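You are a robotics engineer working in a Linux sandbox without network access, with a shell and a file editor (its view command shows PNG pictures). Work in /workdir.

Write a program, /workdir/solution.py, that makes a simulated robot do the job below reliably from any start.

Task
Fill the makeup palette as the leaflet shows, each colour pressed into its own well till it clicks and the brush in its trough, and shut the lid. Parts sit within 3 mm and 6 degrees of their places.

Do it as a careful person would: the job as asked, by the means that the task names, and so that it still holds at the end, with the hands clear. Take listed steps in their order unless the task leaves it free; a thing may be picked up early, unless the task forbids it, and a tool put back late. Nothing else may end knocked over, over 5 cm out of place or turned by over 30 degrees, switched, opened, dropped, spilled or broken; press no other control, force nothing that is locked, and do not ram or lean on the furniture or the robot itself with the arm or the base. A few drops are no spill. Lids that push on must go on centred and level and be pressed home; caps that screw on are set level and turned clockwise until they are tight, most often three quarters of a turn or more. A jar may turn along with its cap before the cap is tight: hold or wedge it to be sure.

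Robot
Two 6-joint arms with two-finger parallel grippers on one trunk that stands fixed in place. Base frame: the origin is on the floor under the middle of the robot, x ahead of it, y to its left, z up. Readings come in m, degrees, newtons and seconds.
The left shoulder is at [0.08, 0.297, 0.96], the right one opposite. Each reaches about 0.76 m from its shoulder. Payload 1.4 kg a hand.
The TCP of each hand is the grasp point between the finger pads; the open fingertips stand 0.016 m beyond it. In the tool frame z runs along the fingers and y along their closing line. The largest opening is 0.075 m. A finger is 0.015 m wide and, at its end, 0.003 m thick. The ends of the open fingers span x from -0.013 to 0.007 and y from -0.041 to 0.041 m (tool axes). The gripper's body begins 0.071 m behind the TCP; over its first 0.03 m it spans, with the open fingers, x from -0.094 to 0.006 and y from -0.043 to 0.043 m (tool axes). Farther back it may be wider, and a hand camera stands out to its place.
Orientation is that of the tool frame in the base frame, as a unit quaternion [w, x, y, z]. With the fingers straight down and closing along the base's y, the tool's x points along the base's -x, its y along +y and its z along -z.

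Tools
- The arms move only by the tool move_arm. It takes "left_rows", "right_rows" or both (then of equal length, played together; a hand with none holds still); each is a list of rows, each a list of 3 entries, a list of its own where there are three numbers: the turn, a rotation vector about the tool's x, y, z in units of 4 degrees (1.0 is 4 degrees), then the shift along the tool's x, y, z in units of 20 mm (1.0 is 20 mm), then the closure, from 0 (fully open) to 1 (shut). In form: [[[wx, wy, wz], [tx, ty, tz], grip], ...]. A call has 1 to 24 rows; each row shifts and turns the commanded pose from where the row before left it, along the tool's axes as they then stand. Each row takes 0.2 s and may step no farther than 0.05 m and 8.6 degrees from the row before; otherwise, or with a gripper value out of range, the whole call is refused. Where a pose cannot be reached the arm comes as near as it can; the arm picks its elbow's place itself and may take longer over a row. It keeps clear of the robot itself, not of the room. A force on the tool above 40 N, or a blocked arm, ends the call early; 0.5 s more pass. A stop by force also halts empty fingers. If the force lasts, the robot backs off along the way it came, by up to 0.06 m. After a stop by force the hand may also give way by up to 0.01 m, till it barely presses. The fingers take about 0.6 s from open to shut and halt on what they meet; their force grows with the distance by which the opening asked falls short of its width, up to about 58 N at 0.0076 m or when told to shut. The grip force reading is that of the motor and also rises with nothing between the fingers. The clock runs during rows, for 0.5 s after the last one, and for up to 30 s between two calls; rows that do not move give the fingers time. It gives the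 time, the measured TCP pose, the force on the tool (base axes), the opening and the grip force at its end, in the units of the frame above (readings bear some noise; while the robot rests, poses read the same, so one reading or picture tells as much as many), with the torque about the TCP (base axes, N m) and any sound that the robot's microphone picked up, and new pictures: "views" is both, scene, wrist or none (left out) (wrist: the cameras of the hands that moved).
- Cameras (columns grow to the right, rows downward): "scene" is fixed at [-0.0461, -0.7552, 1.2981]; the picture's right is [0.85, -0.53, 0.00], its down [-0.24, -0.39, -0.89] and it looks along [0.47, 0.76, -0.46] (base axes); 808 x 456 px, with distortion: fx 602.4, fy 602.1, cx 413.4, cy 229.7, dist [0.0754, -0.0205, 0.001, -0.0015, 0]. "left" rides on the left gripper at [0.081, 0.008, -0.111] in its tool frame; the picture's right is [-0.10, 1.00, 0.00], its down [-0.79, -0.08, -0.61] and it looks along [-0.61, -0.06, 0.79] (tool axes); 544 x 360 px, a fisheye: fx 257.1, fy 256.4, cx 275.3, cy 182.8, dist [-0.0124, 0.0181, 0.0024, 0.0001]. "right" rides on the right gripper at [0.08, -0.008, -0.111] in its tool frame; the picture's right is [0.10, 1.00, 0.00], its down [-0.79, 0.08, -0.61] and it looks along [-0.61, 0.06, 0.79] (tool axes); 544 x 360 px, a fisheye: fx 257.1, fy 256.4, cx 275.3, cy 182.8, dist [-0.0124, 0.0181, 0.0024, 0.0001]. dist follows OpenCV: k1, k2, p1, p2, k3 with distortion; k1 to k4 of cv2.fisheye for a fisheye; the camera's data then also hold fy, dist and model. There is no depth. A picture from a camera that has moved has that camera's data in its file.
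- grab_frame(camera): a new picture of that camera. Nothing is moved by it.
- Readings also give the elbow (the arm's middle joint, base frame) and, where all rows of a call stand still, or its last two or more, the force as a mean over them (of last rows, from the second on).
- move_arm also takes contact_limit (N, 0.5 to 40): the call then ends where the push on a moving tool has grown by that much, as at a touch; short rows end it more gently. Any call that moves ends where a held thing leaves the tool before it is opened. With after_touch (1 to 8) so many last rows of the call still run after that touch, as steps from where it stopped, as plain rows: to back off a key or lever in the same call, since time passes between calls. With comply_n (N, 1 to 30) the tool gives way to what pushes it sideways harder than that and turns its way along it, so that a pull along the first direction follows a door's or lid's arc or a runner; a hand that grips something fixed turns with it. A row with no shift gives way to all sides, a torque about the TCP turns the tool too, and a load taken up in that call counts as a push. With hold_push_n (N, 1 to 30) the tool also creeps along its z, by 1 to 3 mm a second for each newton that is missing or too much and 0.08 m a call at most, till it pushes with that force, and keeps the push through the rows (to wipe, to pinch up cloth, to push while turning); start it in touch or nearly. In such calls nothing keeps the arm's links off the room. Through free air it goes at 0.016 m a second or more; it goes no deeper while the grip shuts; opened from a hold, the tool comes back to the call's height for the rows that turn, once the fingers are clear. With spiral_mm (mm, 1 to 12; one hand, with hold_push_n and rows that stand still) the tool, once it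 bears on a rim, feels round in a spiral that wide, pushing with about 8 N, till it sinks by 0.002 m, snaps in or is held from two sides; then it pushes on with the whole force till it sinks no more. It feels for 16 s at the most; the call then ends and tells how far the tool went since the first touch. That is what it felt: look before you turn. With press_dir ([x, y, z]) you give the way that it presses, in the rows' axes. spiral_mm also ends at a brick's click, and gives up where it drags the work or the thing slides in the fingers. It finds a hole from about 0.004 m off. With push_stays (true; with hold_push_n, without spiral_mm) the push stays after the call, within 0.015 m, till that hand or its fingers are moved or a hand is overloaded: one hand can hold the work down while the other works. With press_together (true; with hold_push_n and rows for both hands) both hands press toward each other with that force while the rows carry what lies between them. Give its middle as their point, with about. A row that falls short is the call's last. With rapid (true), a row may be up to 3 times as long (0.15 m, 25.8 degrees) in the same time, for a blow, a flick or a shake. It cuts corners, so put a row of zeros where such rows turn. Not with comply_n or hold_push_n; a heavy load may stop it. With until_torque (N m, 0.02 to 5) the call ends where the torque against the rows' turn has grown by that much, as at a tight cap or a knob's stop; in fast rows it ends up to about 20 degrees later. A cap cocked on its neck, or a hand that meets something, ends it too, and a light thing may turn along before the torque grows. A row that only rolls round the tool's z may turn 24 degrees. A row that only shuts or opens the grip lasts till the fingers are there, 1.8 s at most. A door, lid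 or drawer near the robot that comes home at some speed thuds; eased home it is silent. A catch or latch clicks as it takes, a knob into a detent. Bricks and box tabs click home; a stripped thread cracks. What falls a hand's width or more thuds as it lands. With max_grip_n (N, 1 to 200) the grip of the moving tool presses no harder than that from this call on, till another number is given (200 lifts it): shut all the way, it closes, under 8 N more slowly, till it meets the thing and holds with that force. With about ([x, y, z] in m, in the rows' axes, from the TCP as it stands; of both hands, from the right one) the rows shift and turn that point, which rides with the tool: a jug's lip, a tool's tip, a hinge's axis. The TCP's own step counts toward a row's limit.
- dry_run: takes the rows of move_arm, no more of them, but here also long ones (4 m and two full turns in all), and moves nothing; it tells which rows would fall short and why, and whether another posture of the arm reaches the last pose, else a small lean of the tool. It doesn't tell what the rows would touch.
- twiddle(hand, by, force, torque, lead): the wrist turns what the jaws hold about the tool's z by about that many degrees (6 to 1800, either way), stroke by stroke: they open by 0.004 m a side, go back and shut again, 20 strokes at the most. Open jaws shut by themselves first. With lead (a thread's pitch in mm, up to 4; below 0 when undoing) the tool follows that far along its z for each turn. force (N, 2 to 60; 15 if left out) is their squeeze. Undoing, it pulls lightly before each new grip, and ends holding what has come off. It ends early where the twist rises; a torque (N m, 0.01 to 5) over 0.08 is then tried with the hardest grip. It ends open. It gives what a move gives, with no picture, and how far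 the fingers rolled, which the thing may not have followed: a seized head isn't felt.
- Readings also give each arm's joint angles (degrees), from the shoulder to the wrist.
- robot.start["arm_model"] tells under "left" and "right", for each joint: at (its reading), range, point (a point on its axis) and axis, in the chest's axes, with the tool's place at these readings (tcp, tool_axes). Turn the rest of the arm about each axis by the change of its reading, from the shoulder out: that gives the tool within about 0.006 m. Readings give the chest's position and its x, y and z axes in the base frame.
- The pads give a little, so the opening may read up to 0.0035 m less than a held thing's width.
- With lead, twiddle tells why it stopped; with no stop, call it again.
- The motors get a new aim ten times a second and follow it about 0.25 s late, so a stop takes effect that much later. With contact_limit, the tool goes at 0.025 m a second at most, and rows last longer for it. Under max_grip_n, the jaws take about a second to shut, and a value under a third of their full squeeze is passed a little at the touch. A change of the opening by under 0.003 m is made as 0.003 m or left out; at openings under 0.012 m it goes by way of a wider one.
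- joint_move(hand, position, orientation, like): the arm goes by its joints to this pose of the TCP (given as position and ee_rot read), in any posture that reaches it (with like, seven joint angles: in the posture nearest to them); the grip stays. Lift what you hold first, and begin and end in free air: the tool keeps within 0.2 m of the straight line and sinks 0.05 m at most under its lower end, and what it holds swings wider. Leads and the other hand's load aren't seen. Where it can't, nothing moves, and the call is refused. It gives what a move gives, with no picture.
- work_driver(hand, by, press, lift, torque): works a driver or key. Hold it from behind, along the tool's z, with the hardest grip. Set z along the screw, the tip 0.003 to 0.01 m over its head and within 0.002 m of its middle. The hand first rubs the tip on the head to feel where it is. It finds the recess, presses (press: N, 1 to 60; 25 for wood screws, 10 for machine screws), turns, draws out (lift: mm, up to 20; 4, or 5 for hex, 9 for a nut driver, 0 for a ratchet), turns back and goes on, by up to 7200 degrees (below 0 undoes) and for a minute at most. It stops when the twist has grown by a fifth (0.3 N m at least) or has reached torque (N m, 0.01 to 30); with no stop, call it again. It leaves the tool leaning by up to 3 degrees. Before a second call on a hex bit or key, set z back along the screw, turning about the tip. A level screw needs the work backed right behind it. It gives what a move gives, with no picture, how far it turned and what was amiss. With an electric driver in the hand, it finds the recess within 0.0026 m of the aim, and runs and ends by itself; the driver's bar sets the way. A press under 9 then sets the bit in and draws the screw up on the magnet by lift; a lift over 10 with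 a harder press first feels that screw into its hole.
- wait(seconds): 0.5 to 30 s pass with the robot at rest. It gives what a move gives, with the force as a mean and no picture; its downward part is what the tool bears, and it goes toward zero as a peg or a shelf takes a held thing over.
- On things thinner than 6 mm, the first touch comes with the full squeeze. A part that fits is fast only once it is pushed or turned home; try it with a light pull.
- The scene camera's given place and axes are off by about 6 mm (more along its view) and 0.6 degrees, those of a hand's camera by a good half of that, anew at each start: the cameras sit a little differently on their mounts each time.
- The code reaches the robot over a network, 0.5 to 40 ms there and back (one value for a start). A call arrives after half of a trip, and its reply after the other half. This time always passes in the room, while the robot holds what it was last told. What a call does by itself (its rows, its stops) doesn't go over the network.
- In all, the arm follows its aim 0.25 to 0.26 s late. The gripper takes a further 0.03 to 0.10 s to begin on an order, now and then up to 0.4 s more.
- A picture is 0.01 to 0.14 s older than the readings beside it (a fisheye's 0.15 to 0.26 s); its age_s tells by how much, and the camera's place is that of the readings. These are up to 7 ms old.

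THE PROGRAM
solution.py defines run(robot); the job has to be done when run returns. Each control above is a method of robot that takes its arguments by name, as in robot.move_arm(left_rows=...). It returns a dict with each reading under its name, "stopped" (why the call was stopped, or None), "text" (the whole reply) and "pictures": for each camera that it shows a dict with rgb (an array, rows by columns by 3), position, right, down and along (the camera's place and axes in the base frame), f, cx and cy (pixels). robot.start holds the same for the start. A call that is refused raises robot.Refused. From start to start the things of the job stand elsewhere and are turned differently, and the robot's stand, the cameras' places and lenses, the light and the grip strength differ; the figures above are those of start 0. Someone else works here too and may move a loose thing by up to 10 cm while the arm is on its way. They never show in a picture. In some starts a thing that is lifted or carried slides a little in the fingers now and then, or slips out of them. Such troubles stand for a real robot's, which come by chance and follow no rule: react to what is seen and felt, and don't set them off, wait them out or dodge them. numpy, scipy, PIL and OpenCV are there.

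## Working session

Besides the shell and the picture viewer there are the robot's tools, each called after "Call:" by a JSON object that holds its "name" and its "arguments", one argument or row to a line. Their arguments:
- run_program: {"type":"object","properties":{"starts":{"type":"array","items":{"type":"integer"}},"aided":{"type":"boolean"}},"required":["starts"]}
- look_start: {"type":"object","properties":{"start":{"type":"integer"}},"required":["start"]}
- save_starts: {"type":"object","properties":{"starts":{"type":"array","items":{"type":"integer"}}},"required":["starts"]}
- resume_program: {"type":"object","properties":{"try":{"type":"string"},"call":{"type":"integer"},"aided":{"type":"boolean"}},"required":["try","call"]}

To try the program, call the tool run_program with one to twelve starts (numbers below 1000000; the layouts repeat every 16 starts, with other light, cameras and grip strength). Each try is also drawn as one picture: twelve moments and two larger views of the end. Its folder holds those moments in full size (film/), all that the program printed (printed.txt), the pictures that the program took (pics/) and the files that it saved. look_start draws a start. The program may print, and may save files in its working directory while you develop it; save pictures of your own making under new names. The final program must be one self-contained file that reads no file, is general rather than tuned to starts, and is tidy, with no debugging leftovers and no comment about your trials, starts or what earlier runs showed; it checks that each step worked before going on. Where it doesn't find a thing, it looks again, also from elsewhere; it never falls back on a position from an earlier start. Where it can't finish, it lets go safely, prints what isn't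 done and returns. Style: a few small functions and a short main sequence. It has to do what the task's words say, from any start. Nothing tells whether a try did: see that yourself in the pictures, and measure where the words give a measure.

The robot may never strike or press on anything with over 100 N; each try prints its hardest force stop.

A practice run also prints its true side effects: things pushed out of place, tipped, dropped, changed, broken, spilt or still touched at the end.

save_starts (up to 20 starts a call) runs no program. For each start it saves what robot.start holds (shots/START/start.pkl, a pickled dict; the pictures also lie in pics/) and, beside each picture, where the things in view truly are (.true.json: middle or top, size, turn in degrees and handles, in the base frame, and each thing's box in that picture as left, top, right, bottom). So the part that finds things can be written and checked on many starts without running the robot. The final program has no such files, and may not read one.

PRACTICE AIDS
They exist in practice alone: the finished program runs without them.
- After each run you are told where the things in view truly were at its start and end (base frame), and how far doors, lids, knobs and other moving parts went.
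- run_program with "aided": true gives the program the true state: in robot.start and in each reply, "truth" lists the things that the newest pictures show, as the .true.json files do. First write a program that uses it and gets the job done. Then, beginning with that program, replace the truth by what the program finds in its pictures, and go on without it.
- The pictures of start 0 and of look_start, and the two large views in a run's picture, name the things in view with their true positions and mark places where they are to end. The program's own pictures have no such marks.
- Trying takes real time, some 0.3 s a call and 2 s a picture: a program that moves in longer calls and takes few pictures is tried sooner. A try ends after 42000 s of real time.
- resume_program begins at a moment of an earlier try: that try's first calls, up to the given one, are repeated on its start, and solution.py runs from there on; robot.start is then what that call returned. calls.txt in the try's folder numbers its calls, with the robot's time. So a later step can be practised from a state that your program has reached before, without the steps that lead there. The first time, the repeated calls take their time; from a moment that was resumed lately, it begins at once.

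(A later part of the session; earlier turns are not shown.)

```bash
cd /workdir && cat src/a_*.py src/b_*.py src/c_*.py
```

```text
"""Fill a makeup palette as its leaflet shows, then shut the lid."""
import itertools

import cv2
import numpy as np
from scipy.optimize import linear_sum_assignment
from scipy.sparse.csgraph import dijkstra
from scipy.spatial.transform import Rotation

rad = np.radians

# ---------------------------------------------------------------- frames

def turn(v):
    return Rotation.from_rotvec(v).as_matrix()


def rotvec(R):
    return Rotation.from_matrix(R).as_rotvec()


def frame(R=np.eye(3), p=(0, 0, 0)):
    """4x4 pose; stacks of rotations or positions give a stack of poses."""
    R, p = np.asarray(R, float), np.asarray(p, float)
    T = np.zeros(np.broadcast_shapes(R.shape[:-2], p.shape[:-1]) + (4, 4))
    T[..., :3, :3], T[..., :3, 3], T[..., 3, 3] = R, p, 1
    return T


def shift(x=0.0, y=0.0, z=0.0):
    return frame(p=(x, y, z))


def spin(axis, angle):
    """Pose(s) turned about the x, y or z axis (0, 1, 2)."""
    angle = np.asarray(angle, float)
    T = np.tile(np.eye(4), angle.shape + (1, 1))
    i, j = (axis + 1) % 3, (axis + 2) % 3
    T[..., i, i] = T[..., j, j] = np.cos(angle)
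    T[..., j, i], T[..., i, j] = np.sin(angle), -np.sin(angle)
    return T


def inv(T):
    R = np.swapaxes(T[..., :3, :3], -1, -2)
    return frame(R, -(R @ T[..., :3, 3:])[..., 0])


def apply(T, P):
    P = np.asarray(P, float)
    if T.ndim == 2:
        return P @ T[:3, :3].T + T[:3, 3]
    return P @ np.swapaxes(T[..., :3, :3], -1, -2) + T[..., None, :3, 3]


def nudge(T, d):
    return T @ frame(turn(d[3:]), d[:3])


def between(A, B):
    """Shift and turn from pose A to pose B, in A's axes."""
    D = inv(A) @ B
    return np.r_[D[:3, 3], rotvec(D[:3, :3])]


def blend(A, B, f):
    d = between(A, B)
    return nudge(A, f * d)


def unit(v):
    return v / (np.linalg.norm(v, axis=-1, keepdims=True) + 1e-12)


def wrap(angle, period=2 * np.pi):
    return (angle + period / 2) % period - period / 2


def heading(T):
    return np.arctan2(T[..., 1, 0], T[..., 0, 0])


def gap(A, B):
    """Distance between two poses as seen from above."""
    return np.linalg.norm(A[..., :2, 3] - B[..., :2, 3], axis=-1)


TABLE = 0.74
DOWN = np.diag([-1.0, 1, -1, 1])


def lying(x, y, yaw, z=TABLE):
    return shift(x, y, z) @ spin(2, yaw)


def levelled(T, z=TABLE):
    return lying(T[0, 3], T[1, 3], heading(T), z)


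def pointing(yaw, tilt):
    """Tool axes with the fingers down, leaning by tilt toward the heading yaw."""
    return spin(2, yaw) @ spin(1, -np.asarray(tilt)) @ DOWN


# ---------------------------------------------------------------- the arms' kinematics

SIDES = ("left", "right")
SHOULDER = {"left": np.array([0.06, 0.3, 0.96]), "right": np.array([0.06, -0.3, 0.96])}
JOINT_AXES = (2, 1, 1, 1, 0, 2)
JOINT_STEPS = np.array([[0, 0, 0], [0.02, 0, 0], [0, 0, 0.264], [0.245, 0, 0.06], [0, 0, -0.074], [0, 0, 0]])
WRIST_TO_TOOL = shift(-0.044, 0, -0.1663) @ DOWN
JOINT_LOW, JOINT_HIGH = rad([-100, -80, -60, -172, -78, -112]), rad([100, 112, 80, -4, 78, 112])


def links(side, q):
    """Frames of the six joints and of the tool."""
    T, out = frame(p=SHOULDER[side]), []
    for j, (axis, step) in enumerate(zip(JOINT_AXES, JOINT_STEPS)):
        T = T @ frame(p=step) @ spin(axis, q[..., j])
        out.append(T)
    return out + [T @ WRIST_TO_TOOL]


def sweeps(joints, point):
    """Velocity of a point of the hand for each joint's turn."""
    return np.stack([np.cross(T[..., :3, axis], point - T[..., :3, 3]) for T, axis in zip(joints, JOINT_AXES)], -2)


def forward(side, q):
    return links(side, q)[-1]


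def inverse(side, T):
    """Joint angles for the tool pose(s); out of reach, the elbow comes out straight."""
    W = T @ inv(WRIST_TO_TOOL)
    w = W[..., :3, 3] - SHOULDER[side]
    swing = np.arctan2(w[..., 1], w[..., 0])
    R = spin(2, -swing) @ W
    pitch = np.arctan2(R[..., 0, 2], R[..., 2, 2])
    r = np.hypot(w[..., 0], w[..., 1]) + 0.074 * np.sin(pitch) - 0.02
    h = w[..., 2] + 0.074 * np.cos(pitch)
    upper, fore = 0.264, np.hypot(0.245, 0.06)
    bend = np.arccos(np.clip((r * r + h * h - upper ** 2 - fore ** 2) / (2 * upper * fore), -1, 1))
    lift = np.arctan2(r, h) - np.arctan2(fore * np.sin(bend), upper + fore * np.cos(bend))
    elbow = bend - np.arctan2(0.245, 0.06)
    return np.stack([swing, lift, elbow, pitch - lift - elbow, -np.arcsin(np.clip(R[..., 1, 2], -1, 1)),
                     np.arctan2(R[..., 1, 0], R[..., 1, 1])], -1)


def joint_room(q):
    """Angle left to the nearest end of a joint's range; below 0 the pose is out of reach."""
    return np.minimum(q - JOINT_LOW, JOINT_HIGH - q).min(-1)


def read_pose(reply, side):
    w, x, y, z = reply[side + "_ee_rot"]
    return frame(Rotation.from_quat([x, y, z, w]).as_matrix(), reply[side + "_position"])


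# ---------------------------------------------------------------- pictures

def camera_pose(pic):
    axes = np.array([pic["right"], pic["down"], pic["along"]], float).T
    return frame(Rotation.from_matrix(axes).as_matrix(), pic["position"])


def finger_corners(opening):
    """Corners of each of the two fingers in the tool frame."""
    slices = ((0.016, (-0.002, 0.007), 0.003), (-0.01, (-0.022, 0.007), 0.011), (-0.061, (-0.092, 0.007), 0.025))
    one = np.array([[x, opening / 2 + y, z] for z, xs, thick in slices for x in xs for y in (0, thick)])
    return one, one * [1, -1, 1]


def bent(pic, angle):
    """Distance from the middle of a fisheye's picture, in focal lengths, of a ray at this angle."""
    return angle * np.polyval(np.r_[pic["dist"][::-1], 1], angle ** 2)


def pixel_rays(pic):
    v, u = np.indices(pic["rgb"].shape[:2])
    flat = np.stack([(u - pic["cx"]) / pic["f"], (v - pic["cy"]) / pic["fy"]], -1)
    angles = np.linspace(0, 1.5, 50)
    angle = np.interp(np.linalg.norm(flat, axis=-1, keepdims=True), bent(pic, angles), angles)
    return np.concatenate([unit(flat) * np.sin(angle), np.cos(angle)], -1).astype(np.float32)


def blocked(eye, rays, boxes, reach=np.inf):
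    """Which rays from the eye meet one of the boxes within reach times their length."""
    hit = np.zeros(rays.shape[:-1], bool)
    for T, half in boxes:
        start, way = (eye - T[:3, 3]) @ T[:3, :3], 1 / (rays @ T[:3, :3] + 1e-12)
        enter, leave = (-start * way - half * np.abs(way)).max(-1), (-start * way + half * np.abs(way)).min(-1)
        hit |= (enter < leave) & (leave > 0) & (enter < reach)
    return hit


class View:
    """A hand camera's picture, with the poses of camera and tool in the base frame."""

    def __init__(self, pic, side, joints, lag, opening, calibration):
        self.pic, self.side, self.joints, self.lag, self.opening = pic, side, joints, lag, opening
        self.rgb = cv2.GaussianBlur(pic["rgb"].astype(np.float32), (0, 0), 0.7)
        self.grey = self.rgb.mean(2)
        self.rays = pixel_rays(pic)
        self.lens = self.rays[..., 2] > np.cos(1.02)
        self.place(calibration)

    def place(self, calibration):
        self.tool = calibration.tool(self.side, self.joints, self.lag)
        self.camera = self.tool @ calibration.mount(self.side)
        self.to_camera, self.eye = inv(self.camera), self.camera[:3, 3]
        body = list(itertools.product((0.008, -0.09), (-0.046, 0.046), (-0.06, -0.13)))
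        parts = [apply(self.tool, P) for P in (*finger_corners(self.opening), body)]
        self.open = self.lens & ~self.cover(parts, 4)

    def project(self, P):
        C = apply(self.to_camera, P)
        r = np.hypot(C[..., 0], C[..., 1]) + 1e-12
        scale = bent(self.pic, np.arctan2(r, C[..., 2])) / r
        return C[..., :2] * scale[..., None] * [self.pic["f"], self.pic["fy"]] + [self.pic["cx"], self.pic["cy"]]

    def clear_of(self, boxes):
        """Mask of the pixels that show neither the hand nor any of the boxes."""
        return self.open & ~blocked(self.eye, self.rays @ self.camera[:3, :3].T, boxes)

    def cover(self, bodies, margin=0):
        """Mask of the pixels that convex bodies, given by their corners, take up."""
        mask = np.zeros(self.grey.shape, np.uint8)
        for P in bodies:
            hull = cv2.convexHull(np.clip(self.project(P), -2000, 2000).astype(np.float32))
            cv2.fillConvexPoly(mask, np.round(hull).astype(np.int32), 1)
        return cv2.dilate(mask, cv2.getStructuringElement(cv2.MORPH_ELLIPSE, (2 * margin + 1,) * 2)) > 0


def sample(image, uv):
    flat = uv.reshape(-1, 2).astype(np.float32)
    grid = np.pad(flat, ((0, -len(flat) % 512), (0, 0))).reshape(-1, 512, 2)
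    values = cv2.remap(image, grid, None, cv2.INTER_LINEAR, borderMode=cv2.BORDER_REPLICATE)
    return values.reshape((-1,) + image.shape[2:])[:len(flat)].reshape(uv.shape[:-1] + image.shape[2:])


def within(mask, uv):
    u, v = np.round(uv[..., 0]).astype(int), np.round(uv[..., 1]).astype(int)
    h, w = mask.shape
    return (u > 1) & (u < w - 2) & (v > 1) & (v < h - 2) & mask[v.clip(0, h - 1), u.clip(0, w - 1)]


def edge(a, b, outward, count):
    """Rows of (point, direction, outward normal) along a straight edge."""
    a, b = np.array(a, float), np.array(b, float)
    P = a + ((np.arange(count) + 0.5) / count)[:, None] * (b - a)
    return np.hstack([P, np.tile(unit(b - a), (count, 1)), np.tile(outward, (count, 1))])


def rectangle(hx, hy, z, nx, ny, trim=0.0015):
    return np.vstack([edge((s * hx, trim - hy, z), (s * hx, hy - trim, z), (s, 0, 0), ny) for s in (1, -1)] +
                     [edge((trim - hx, s * hy, z), (hx - trim, s * hy, z), (0, s, 0), nx) for s in (1, -1)])


def circle(radius, z, count):
    a = (np.arange(count) + 0.5) * 2 * np.pi / count
    c, s, o = np.cos(a), np.sin(a), np.zeros(count)
    return np.c_[radius * c, radius * s, o + z, -s, c, o, c, s, o]


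def facing(edges, eye):
    return ((eye - edges[:, :3]) * edges[:, 6:9]).sum(1) > 0


def edges_in_picture(view, T, edges):
    """Pixels, outward normals and tangents of a model's edges at the pose T."""
    uv, along, out = (view.project(apply(T, edges[:, :3] + 1e-4 * d)) for d in (0, edges[:, 3:6], edges[:, 6:9]))
    tangent = unit(along - uv)
    normal = tangent[..., ::-1] * [1, -1]
    return uv, normal * np.sign(((out - uv) * normal).sum(-1, keepdims=True)), tangent


def nearest_steps(image, uv, normal, tangent, reach):
    """Offset and contrast of the clearest step near each pixel: to lighter in a grey image, any in a colour one."""
    s = np.arange(-reach - 1, reach + 1.01, 0.5)
    line = uv[:, None] + s[None, :, None] * normal[:, None]
    profile = sum(sample(image, line + k * tangent[:, None]) for k in (-1.2, 0, 1.2)) / 3
    step = (profile[:, 2:] - profile[:, :-2]) / (profile.mean(1, keepdims=True) + 12)
    step = np.sqrt((step ** 2).mean(2)) if image.ndim == 3 else step
    peak = (step[:, 1:-1] >= step[:, :-2]) & (step[:, 1:-1] > step[:, 2:])
    score = np.where(peak, step[:, 1:-1], 0) * np.exp(-0.5 * (s[2:-2] / reach) ** 2)
    i = score.argmax(1) + 1
    a, b, c = (step[np.arange(len(i)), i + k] for k in (-1, 0, 1))
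    offset = s[i + 1] + 0.25 * np.clip((a - c) / np.minimum(a - 2 * b + c, -1e-6), -1, 1)
    return offset, np.where(score.max(1) > 0, b, 0)


class Fit:
    """Pose of an edge model in a view. model(eye, reach) gives its edges; spread is the doubt about the start."""

    def __init__(self, view, image, mask, model, start, spread, reaches):
        prior = np.diag((0.5 / np.asarray(spread)) ** 2)
        self.view, self.pose = view, start
        for reach in reaches:
            edges = model(apply(inv(self.pose), view.eye), reach)
            uv, normal, tangent = edges_in_picture(view, self.pose, edges)
            seen = within(mask, uv)
            offset, contrast = nearest_steps(image, uv, normal, tangent, reach)
            found, trust = uv + offset[:, None] * normal, seen * np.clip(contrast / 0.04, 0, 1) ** 2
            for k in range(3):
                poses = self.pose @ SMALL_MOVES
                pixels = view.project(apply(poses, edges[:, :3]))
                miss = ((found - pixels[0]) * normal).sum(1)
                J = ((pixels[1:] - pixels[0]) * normal).sum(2) / 1e-5
                weighted = J * trust / (1 + (miss * (1.5 + k) / reach) ** 2)
                self.information = weighted @ J.T
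                pull = weighted @ miss - prior @ between(start, self.pose)
                self.pose = nudge(self.pose, np.linalg.solve(self.information + prior, pull))
        self.edges, self.seen, self.contrast, self.in_camera = edges, seen, contrast, view.to_camera @ self.pose
        self.matched = seen & (trust > 0.25) & (np.abs(miss) < 1)
        self.quality = self.matched.sum() / max(seen.sum(), 1)


SMALL_MOVES = np.array([np.eye(4)] + [nudge(np.eye(4), 1e-5 * d) for d in np.eye(6)])

# ---------------------------------------------------------------- shapes of the things
# Each thing's frame lies in the middle of its underside. The palette's x runs toward the trough, its y toward the hinge.

PALETTE_HALF, PALETTE_TOP, WELL_FLOOR = (0.12, 0.072), 0.012, 0.006
HINGE, LID_LENGTH, LID_THICKNESS, LID_OPEN = (0.075, 0.012), 0.15, 0.02, rad(118)
WELLS = [(-0.092 + 0.046 * column, y) for y in (0.044, 0.0, -0.0447) for column in range(4)] + [(0.094, -0.001)]
HALF = {"square": (0.014, 0.014), "round": (0.015, 0.015), "brush": (0.055, 0.0065)}
HEIGHT, HANDLE = 0.013, 0.077
SHAPES = ["square"] * 8 + ["round"] * 4 + ["brush"]
LEAFLET_HALF, LEAFLET_SLOPE = (0.21, 0.15), rad(60.5)
LEAFLET_FOOT = np.array([[x, -LEAFLET_HALF[1], 0] for x in (-LEAFLET_HALF[0], LEAFLET_HALF[0])])


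def standing(x, y, yaw):
    """Frame in the middle of a leaflet's face, from the place of its lower edge."""
    return lying(x, y, yaw) @ spin(0, LEAFLET_SLOPE) @ shift(y=LEAFLET_HALF[1])


def well_frame(palette, k):
    """Frame in the middle of a well's rim, with x toward the hinge."""
    return palette @ shift(*WELLS[k], PALETTE_TOP) @ spin(2, np.pi / 2)


def box_corners(hx, hy, low, high):
    return np.array(list(itertools.product((-hx, hx), (-hy, hy), (low, high))))


def corners(shape):
    if shape == "round":
        return np.vstack([circle(HALF[shape][0], z, 12)[:, :3] for z in (0, HEIGHT)])
    return box_corners(*HALF[shape], 0, HEIGHT)


def well_rim(k):
    rim = {"square": rectangle(0.01464, 0.01464, PALETTE_TOP, 6, 6), "round": circle(0.0163, PALETTE_TOP, 24),
           "brush": rectangle(0.0074, 0.0568, PALETTE_TOP, 2, 20)}[SHAPES[k]]
    rim[:, :2] += WELLS[k]
    return rim


RIMS = [well_rim(k) for k in range(len(WELLS))]
BRISTLES = np.vstack([edge((0.036, s * 0.0053, 0.0065), (0.05, s * 0.0048, 0.0065), (0, s, 0), 4) for s in (1, -1)] +
                     [edge((0.0555, -0.001, 0.0065), (0.0555, 0.001, 0.0065), (1, 0, 0), 2)])


def palette_edges(eye, empty):
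    """The outline, but for its hinge side, and the rims of the empty wells."""
    outline = rectangle(0.1192, 0.0715, PALETTE_TOP, 46, 28, 0.003)
    outline[facing(outline, eye), 2] = 0
    return np.vstack([outline[outline[:, 7] < 0.5]] + [RIMS[k] for k in empty])


def thing_edges(shape, eye, inner=True):
    """A thing's silhouette, and with inner the edges between its top and the sides in view."""
    (hx, hy), middle = HALF[shape], np.zeros(9)
    if shape == "brush":
        hx, middle[0] = HANDLE / 2, HANDLE / 2 - hx
    counts, eye = (16, 3) if shape == "brush" else (8, 8), eye - middle[:3]
    top, foot = (circle(hx, z, 32) if shape == "round" else rectangle(hx, hy, z, *counts) for z in (HEIGHT, 0))
    parts = [top[inner | ~facing(top, eye)], foot[facing(foot, eye)]]
    for sx, sy in itertools.product((-1, 1), repeat=2):
        if shape != "round" and (sx * eye[0] > hx) != (sy * eye[1] > hy):
            parts.append(edge((sx * hx, sy * hy, 0.003), (sx * hx, sy * hy, HEIGHT - 0.002), (sx, sy, 0), 2))
    return np.vstack([part + middle for part in parts] + [BRISTLES] * (shape == "brush"))


def finger_edges(opening):
    """The fingers' outline as their own camera sees it, in the tool frame."""
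    w = opening / 2
    return np.vstack([part for s in (1, -1) for part in (
        edge((0.007, s * (w + 0.002), 0.013), (0.007, s * (w + 0.0055), -0.006), (0, s, 0), 12),
        edge((0.007, s * (w + 0.0117), -0.025), (0.007, s * (w + 0.0221), -0.05), (0, s, 0), 12),
        edge((-0.0097, s * w, 0.012), (-0.0317, s * w, -0.02), (0, -s, 0), 14),
        edge((0.007, s * (w + 0.0005), 0.013), (0.007, s * (w + 0.002), 0.013), (0, 0, 1), 2))])
```

```bash
cd /workdir && cat src/d_*.py src/e_*.py src/f_*.py
```

```text
# ---------------------------------------------------------------- self-calibration

class Calibration:
    """Kalman filter for what each arm's readings leave out, and for the palette's place.

    Per arm: joint offsets, sag per lever arm, gear play, tool offset and the camera's seat on its mount."""

    ARM_SPREAD = np.r_[rad([0.8, 2, 2.5, 2.5, 2, 3]), [1e-4, 0.02, 0.02, 0.05, 0.05, 1e-4], rad([0.1] * 6),
                       [0.002] * 3, [0.003] * 3, rad([0.4] * 3)]
    PLAY = rad([0.2, 0, 0, 0, 0.12, 0.1])

    def __init__(self, start):
        n = len(self.ARM_SPREAD)
        self.part = {"left": np.arange(n), "right": np.arange(n, 2 * n)}
        self.state = np.zeros(2 * n + 3)
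        self.doubt = np.diag(np.r_[self.ARM_SPREAD, self.ARM_SPREAD, 1, 1, 1] ** 2)
        self.seat = {s: inv(read_pose(start, s)) @ camera_pose(start["pictures"][s]) for s in SIDES}

    def joint_errors(self, side, q, lag, state):
        x = state[self.part[side]]
        *joints, tool = links(side, q)
        lever = sweeps(joints, (tool @ shift(-0.044, 0, -0.1))[..., :3, 3])[..., 2]
        return x[:6] - x[6:12] * lever + (x[12:18] - self.PLAY) * lag

    def tool(self, side, q, lag, state=None):
        """True tool pose at the read joint angles; lag tells, from -1 to 1, which way each joint is driven."""
        state = self.state if state is None else state
        return forward(side, q + self.joint_errors(side, q, lag, state)) @ frame(p=state[self.part[side]][18:21])

    def joints(self, side, T):
        """Joint readings at which the tool truly has the pose T."""
        q = inverse(side, T @ frame(p=-self.state[self.part[side]][18:21]))
        return q - self.joint_errors(side, q, 0, self.state)

    def mount(self, side, state=None):
        return nudge(self.seat[side], (self.state if state is None else state)[self.part[side]][21:])

    def palette(self, state=None):
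        return lying(*(self.state if state is None else state)[-3:])

    def palette_moved(self, pose, spread):
        self.state[-3:] = pose[0, 3], pose[1, 3], heading(pose)
        self.doubt[-3:, -3:] += np.diag([spread, spread, 10 * spread]) ** 2

    def absorb(self, side, miss_at, noise):
        """Take in a measurement, unless it is far off; miss_at(state) tells how a state differs from it."""
        state, J = self.state.copy(), np.zeros((len(noise), len(self.state)))
        for _ in range(2):
            miss = miss_at(state)
            for i in [*self.part[side], -3, -2, -1]:
                other = state.copy()
                other[i] += 1e-5
                J[:, i] = (miss_at(other) - miss) / 1e-5
            spread = J @ self.doubt @ J.T + noise
            gain, miss = self.doubt @ J.T @ np.linalg.inv(spread), miss + J @ (self.state - state)
            state = self.state - gain @ miss
        self.surprise = miss @ np.linalg.solve(spread, miss)
        if self.surprise < 40:
            self.state, self.doubt = state, self.doubt - gain @ J @ self.doubt
        return self.surprise < 40

    def absorb_fit(self, fit, predict, floor):
        """predict(state) gives the fitted thing's pose in the camera's frame."""
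        noise = 0.25 * np.linalg.inv(fit.information + np.eye(6)) + np.diag(floor) ** 2
        return self.absorb(fit.view.side, lambda x: between(fit.in_camera, predict(x)), noise)

    def see_fingers(self, fit):
        return self.absorb_fit(fit, lambda x: inv(self.mount(fit.view.side, x)), [0.0007] * 3 + [0.01] * 3)

    def see_palette(self, fit):
        def predict(x):
            view = fit.view
            return inv(self.tool(view.side, view.joints, view.lag, x) @ self.mount(view.side, x)) @ self.palette(x)
        floor = 0.0005 + 0.003 * np.linalg.norm(fit.in_camera[:3, 3])
        return self.absorb_fit(fit, predict, [floor] * 3 + [0.008, 0.008, 0.004])

    def feel(self, side, q, lag, points, height):
        """The lowest of these points of the tool rests on a face of known height."""
        def miss(x):
            return apply(self.tool(side, q, lag, x), points)[:, 2].min(keepdims=True) - height
        return self.absorb(side, miss, np.array([[0.001 ** 2]]))


# ---------------------------------------------------------------- moving an arm

FRICTION = rad([0.28, 0.78, 0.5, 0.45, 0.47, 0.39])
STIFFNESS = np.array([80, 80, 80, 18, 15, 10])
TIP = np.array([0.003, 0, 0.016])
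UP = np.array([0.0, 0, 1])
MAX_OPENING = 0.075


def give(side, q, force):
    """How far each joint has to be told to go beyond q for the fingertips to push with this force."""
    *joints, tool = links(side, q)
    return sweeps(joints, (tool @ frame(p=TIP))[..., :3, 3]) @ force / STIFFNESS


class Trouble(Exception):
    """A step did not go as it should."""


class Arm:
    def __init__(self, robot, side, calibration):
        self.robot, self.side, self.calibration = robot, side, calibration
        self.reply, self.closure, self.heard = robot.start, 0.0, ""
        self.command, self.adrift = read_pose(robot.start, side), False
        self.load, self.held, self.outlook = None, None, None

    @property
    def joints(self):
        return inverse(self.side, read_pose(self.reply, self.side))

    @property
    def lag(self):
        return np.tanh((inverse(self.side, self.command) - self.joints) / 0.002)

    @property
    def pose(self):
        return self.calibration.tool(self.side, self.joints, self.lag)

    @property
    def opening(self):
        return self.reply[self.side + "_opening"]

    @property
    def support(self):
        return self.reply[self.side + "_contact_force"][2]

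    @property
    def fingertips(self):
        return np.array([[x, s * self.opening / 2, TIP[2]] for x in (-0.001, 0.007) for s in (1, -1)])

    def play(self, joint_path, step=0.04, rest=0, **options):
        """Command the joint angles of the path one after the other, in rows of at most step metres."""
        rows = []
        for q in joint_path:
            goal = forward(self.side, q)
            d = between(self.command, goal)
            count = int(max(np.linalg.norm(d[:3]) / step, np.linalg.norm(d[3:]) / rad(8))) + 1
            for left in range(count, 0, -1):
                d = between(self.command, goal) / left
                rows.append([(d[3:] / rad(4)).tolist(), (d[:3] / 0.02).tolist(), self.closure])
                self.command = nudge(self.command, d)
        rows += [[[0, 0, 0], [0, 0, 0], self.closure]] * rest
        for first in range(0, len(rows), 24):
            self.reply = self.robot.move_arm(**{self.side + "_rows": rows[first:first + 24]}, **options)
            self.heard += self.reply.get("heard", "")
            cut = self.reply["stopped"] or next((key for key in self.reply if "out of reach" in key), None)
            if cut:
                self.command, self.adrift = read_pose(self.reply, self.side), True
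                raise Trouble(cut)

    def follow(self, poses, forces=(0, 0, 0), **options):
        """Go through the poses, each joint led by its friction and by its give under the forces at the fingertips."""
        path, before = [], self.joints
        for T, force in zip(poses, np.broadcast_to(forces, (len(poses), 3))):
            q = self.calibration.joints(self.side, T)
            path.append(q + give(self.side, q, force) + FRICTION * np.tanh((q - before) / rad(0.15)))
            before = q
        self.play(path, **options)

    def slide(self, goal, step=0.02, force=(0, 0, 0), **options):
        """Go straight to the goal, while the force builds up."""
        start = self.pose
        d = between(start, goal)
        count = int(max(np.linalg.norm(d[:3]) / step, np.linalg.norm(d[3:]) / rad(6))) + 1
        parts = np.arange(1, count + 1) / count
        self.follow([nudge(start, f * d) for f in parts], np.outer(parts, force), **options)

    def lift(self, height):
        self.slide(shift(z=height) @ self.pose, 0.01)

    def settle(self, goal, slack=(0.002, 0.002, 0.002), tries=4):
        """Go to the goal, aiming past it where friction holds the arm back; tells how far off it ends."""
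        lead = np.zeros(3)
        for _ in range(tries):
            self.slide(frame(p=lead) @ goal, 0.008)
            miss = goal[:3, 3] - self.pose[:3, 3]
            if (np.abs(miss) < slack).all():
                break
            lead = np.where(lead * miss < 0, 0, lead) + 0.6 * miss
        return miss

    def touch(self, goal, above=0.008, beyond=True):
        """Sink to the goal, or beyond it, till something bears the tool; gives how far below the goal it aimed."""
        self.slide(shift(z=above) @ goal, 0.008)
        free = min(self.support, 3.5)
        for below in np.arange(0.001, 0.025, 0.003):
            self.slide(shift(z=-below) @ goal, 0.004)
            if self.support > free + 1.6 or not beyond and self.pose[2, 3] < goal[2, 3]:
                return below
        raise Trouble("felt nothing")

    def press(self, sound):
        """Push down harder and harder till the sound is heard, and ease off."""
        here = self.pose
        for force in range(8, 41, 4):
            self.follow([here] * 2, np.outer([2 - force, -force], UP))
            if sound in self.heard or self.support > 29:
                break
        self.follow([here] * 3, np.outer([-force / 2, -force / 5, 0], UP))
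        return sound in self.heard

    def feel(self, points, height):
        return self.calibration.feel(self.side, self.joints, self.lag, points, height)

    def grip(self, opening, **options):
        self.closure = float(np.clip(1 - opening / MAX_OPENING, 0, 1))
        self.play([], rest=1, **options)

    def find_command(self):
        """After a stop, set the commanded pose anew; the hand has to be in free air."""
        if self.adrift:
            self.command, self.adrift = read_pose(self.reply, self.side), False
            x, y, z, w = Rotation.from_matrix(self.command[:3, :3]).as_quat()
            self.reply = self.robot.joint_move(hand=self.side, position=self.command[:3, 3].tolist(),
                                               orientation=[w, x, y, z])

    def look(self):
        self.play([], rest=1, views="wrist")
        view = View(self.reply["pictures"][self.side], self.side, self.joints, self.lag, self.opening, self.calibration)
        if self.closure == 0:
            self.outlook = view
        return view


# ---------------------------------------------------------------- keeping clear of the room

def beads(a, b, count):
    """Spheres (x, y, z, radius) strung from a to b."""
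    return np.linspace(a, b, count)


FINGER = np.vstack([beads((0.003, 0.0015, 0.013, 0.004), (0.003 + x / 5, 0.004, 0.0, 0.0065), 3) for x in (0, -0.06)] +
                   [beads((x / 3, 0.006, -0.012, 0.009), (x, 0.012, -0.058, 0.016), 4) for x in (-0.004, -0.042, -0.08)])
HAND = np.vstack([beads((x, -0.026, -0.088, 0.024), (x, 0.026, -0.088, 0.024), 3) for x in (-0.076, -0.044, -0.012)] +
                 [beads((-0.044, 0, -0.12, 0.04), (-0.044, 0, -0.165, 0.04), 3), [(-0.08, 0, -0.166, 0.036)],
                  beads((0.01, 0, -0.125, 0.016), (0.06, 0, -0.125, 0.016), 3), [(0.083, 0, -0.114, 0.02)]])
WRIST = beads((0, 0, 0, 0.042), (0, 0, -0.074, 0.042), 3)
FOREARM = beads((0, 0, 0.03, 0.055), (0.22, 0, 0.06, 0.04), 6)
UPPER_ARM = beads((0, 0, 0.08, 0.05), (0, 0, 0.264, 0.055), 4)


def arm_spheres(side, q, opening):
    """Centres and radii of spheres that cover an arm."""
    frames, finger = links(side, q), FINGER + [0, opening / 2, 0, 0]
    parts = ((6, np.vstack([finger, finger * [1, -1, 1, 1], HAND])), (3, WRIST), (2, FOREARM), (1, UPPER_ARM))
    return np.concatenate([apply(frames[k], S[:, :3]) for k, S in parts], -2), np.concatenate([S[:, 3] for _, S in parts])


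def box(T, low, high):
    """Pose of the middle and half size of a box given by two corners in the frame T."""
    low, high = np.array(low, float), np.array(high, float)
    return T @ frame(p=(low + high) / 2), (high - low) / 2


def clearance(centres, radii, boxes):
    """Least distance between the spheres of each posture and the boxes, up to 0.05 m."""
    least = np.full(len(centres), 0.05)
    low, high = centres.min(0, initial=9) - radii[:, None], centres.max(0, initial=-9) + radii[:, None]
    for T, half in boxes:
        reach = np.abs(T[:3, :3]) @ half + 0.05
        near = ((low < T[:3, 3] + reach) & (high > T[:3, 3] - reach)).all(1)
        if near.any():
            outside = np.maximum(np.abs((centres[:, near] - T[:3, 3]) @ T[:3, :3]) - half, 0)
            least = np.minimum(least, (np.sqrt(np.einsum("...i,...i", outside, outside)) - radii[near]).min(1))
    return least


def lid_frame(palette, angle):
    """Frame on the hinge with y out along the lid and z away from its outer face."""
    return palette @ shift(0, *HINGE) @ spin(0, -angle) @ spin(2, np.pi)


def lid_box(palette, angle):
    return box(lid_frame(palette, angle), (-0.122, 0, -0.002), (0.122, LID_LENGTH + 0.006, LID_THICKNESS))


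def lid_bars(palette, angle):
    """The frame around the lid's clear pane."""
    T = lid_frame(palette, angle)
    return [box(T, (x - 0.008, 0, -0.001), (x + 0.008, LID_LENGTH, 0.016)) for x in (-0.115, 0.115)] + \
        [box(T, (-0.12, y - 0.009, -0.001), (0.12, y + 0.009, 0.016)) for y in (LID_LENGTH - 0.008, 0.007)]


def palette_box(palette):
    return box(palette, (*np.negative(PALETTE_HALF), 0), (*PALETTE_HALF, WELL_FLOOR + HEIGHT))


def thing_box(thing):
    hx, hy = HALF[thing.shape]
    return box(thing.pose, (-hx, -hy, 0), (hx, hy, HEIGHT))


def thing_spheres(shape):
    return beads((-0.048, 0, 0.0065, 0.009), (0.048, 0, 0.0065, 0.009), 7) if shape == "brush" else \
        np.array([[x, y, 0.0065, 0.009] for x in (-0.008, 0.008) for y in (-0.008, 0.008)])


ROBOT_BASE = [box(np.eye(4), (-0.3, -0.42, 0), (0.161, 0.42, 0.857))] + \
             [box(shift(0.06, y), (-0.05, -0.05, 0), (0.05, 0.05, 0.93)) for y in (0.3, -0.3)]
TABLE_TOP = box(np.eye(4), (0, -1, 0), (2, 1, TABLE))
PARKED = {side: shift(0.24, SHOULDER[side][1], 1.0) @ DOWN for side in SIDES}


class Thing:
    def __init__(self, shape, pose, colour):
        self.shape, self.pose, self.colour = shape, pose, colour
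        self.seated = self.lost = False

    def move_to(self, pose):
        """Of the poses that look the same as this one, take the one that is turned least."""
        change = heading(pose) - heading(self.pose)
        period = {"square": np.pi / 2, "round": 1e-6, "brush": 2 * np.pi}[self.shape]
        self.pose, self.lost = pose @ spin(2, wrap(change, period) - change), False


class Scene:
    """What stands where. things[k] is the one that belongs in well k."""

    def __init__(self, calibration, arms):
        self.calibration, self.arms, self.rng = calibration, arms, np.random.default_rng(0)
        self.things, self.leaflet, self.lid = [], None, LID_OPEN
        self.ground = np.array([[0.3, -0.3], [0.3, 0.26], [0.5, 0]], np.float32)

    @property
    def empty(self):
        return [k for k in range(len(WELLS)) if not (self.things and self.things[k].seated)]

    @property
    def palette(self):
        return self.calibration.palette()

    def loose(self, but=None):
        away = [but] + [arm.load for arm in self.arms.values()]
        return [thing for thing in self.things if not thing.seated and thing not in away]

    def map_ground(self):
        """Only the area among the things is taken to be table."""
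        points = [apply(thing.pose, corners(thing.shape)) for thing in self.things]
        points += [apply(self.palette, box_corners(*PALETTE_HALF, 0, 0)), apply(self.leaflet, LEAFLET_FOOT)]
        self.ground = cv2.convexHull(np.vstack(points)[:, :2].astype(np.float32))[:, 0]

    def inland(self, points):
        return min(cv2.pointPolygonTest(self.ground, (float(x), float(y)), True) for x, y, _ in points)

    def furniture(self, side):
        """The robot, the leaflet, and whatever may stand beside the table."""
        other = PARKED[SIDES[side == "left"]][1, 3]
        right, left = min(self.ground[:, 1].min() - 0.15, -0.5), max(self.ground[:, 1].max() + 0.09, 0.38)
        boxes = [box(shift(y=other), (0, -0.07, 0.97), (0.34, 0.07, 1.4)),
                 box(shift(y=left), (0, 0, 0), (1, 1, 2)), box(shift(y=right), (0, -1, 0), (1, 0, 2))]
        return boxes + ROBOT_BASE + ([] if self.leaflet is None else [leaflet_box(self.leaflet)])

    def obstacles(self, side, palette, but=None):
        return self.furniture(side) + [lid_box(palette, self.lid), palette_box(palette)] + \
            [thing_box(thing) for thing in self.loose(but)]


def leaflet_box(leaflet):
    return box(leaflet, (-LEAFLET_HALF[0] - 0.005, -LEAFLET_HALF[1], -0.03), (*np.add(LEAFLET_HALF, 0.005), 0.005))
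```

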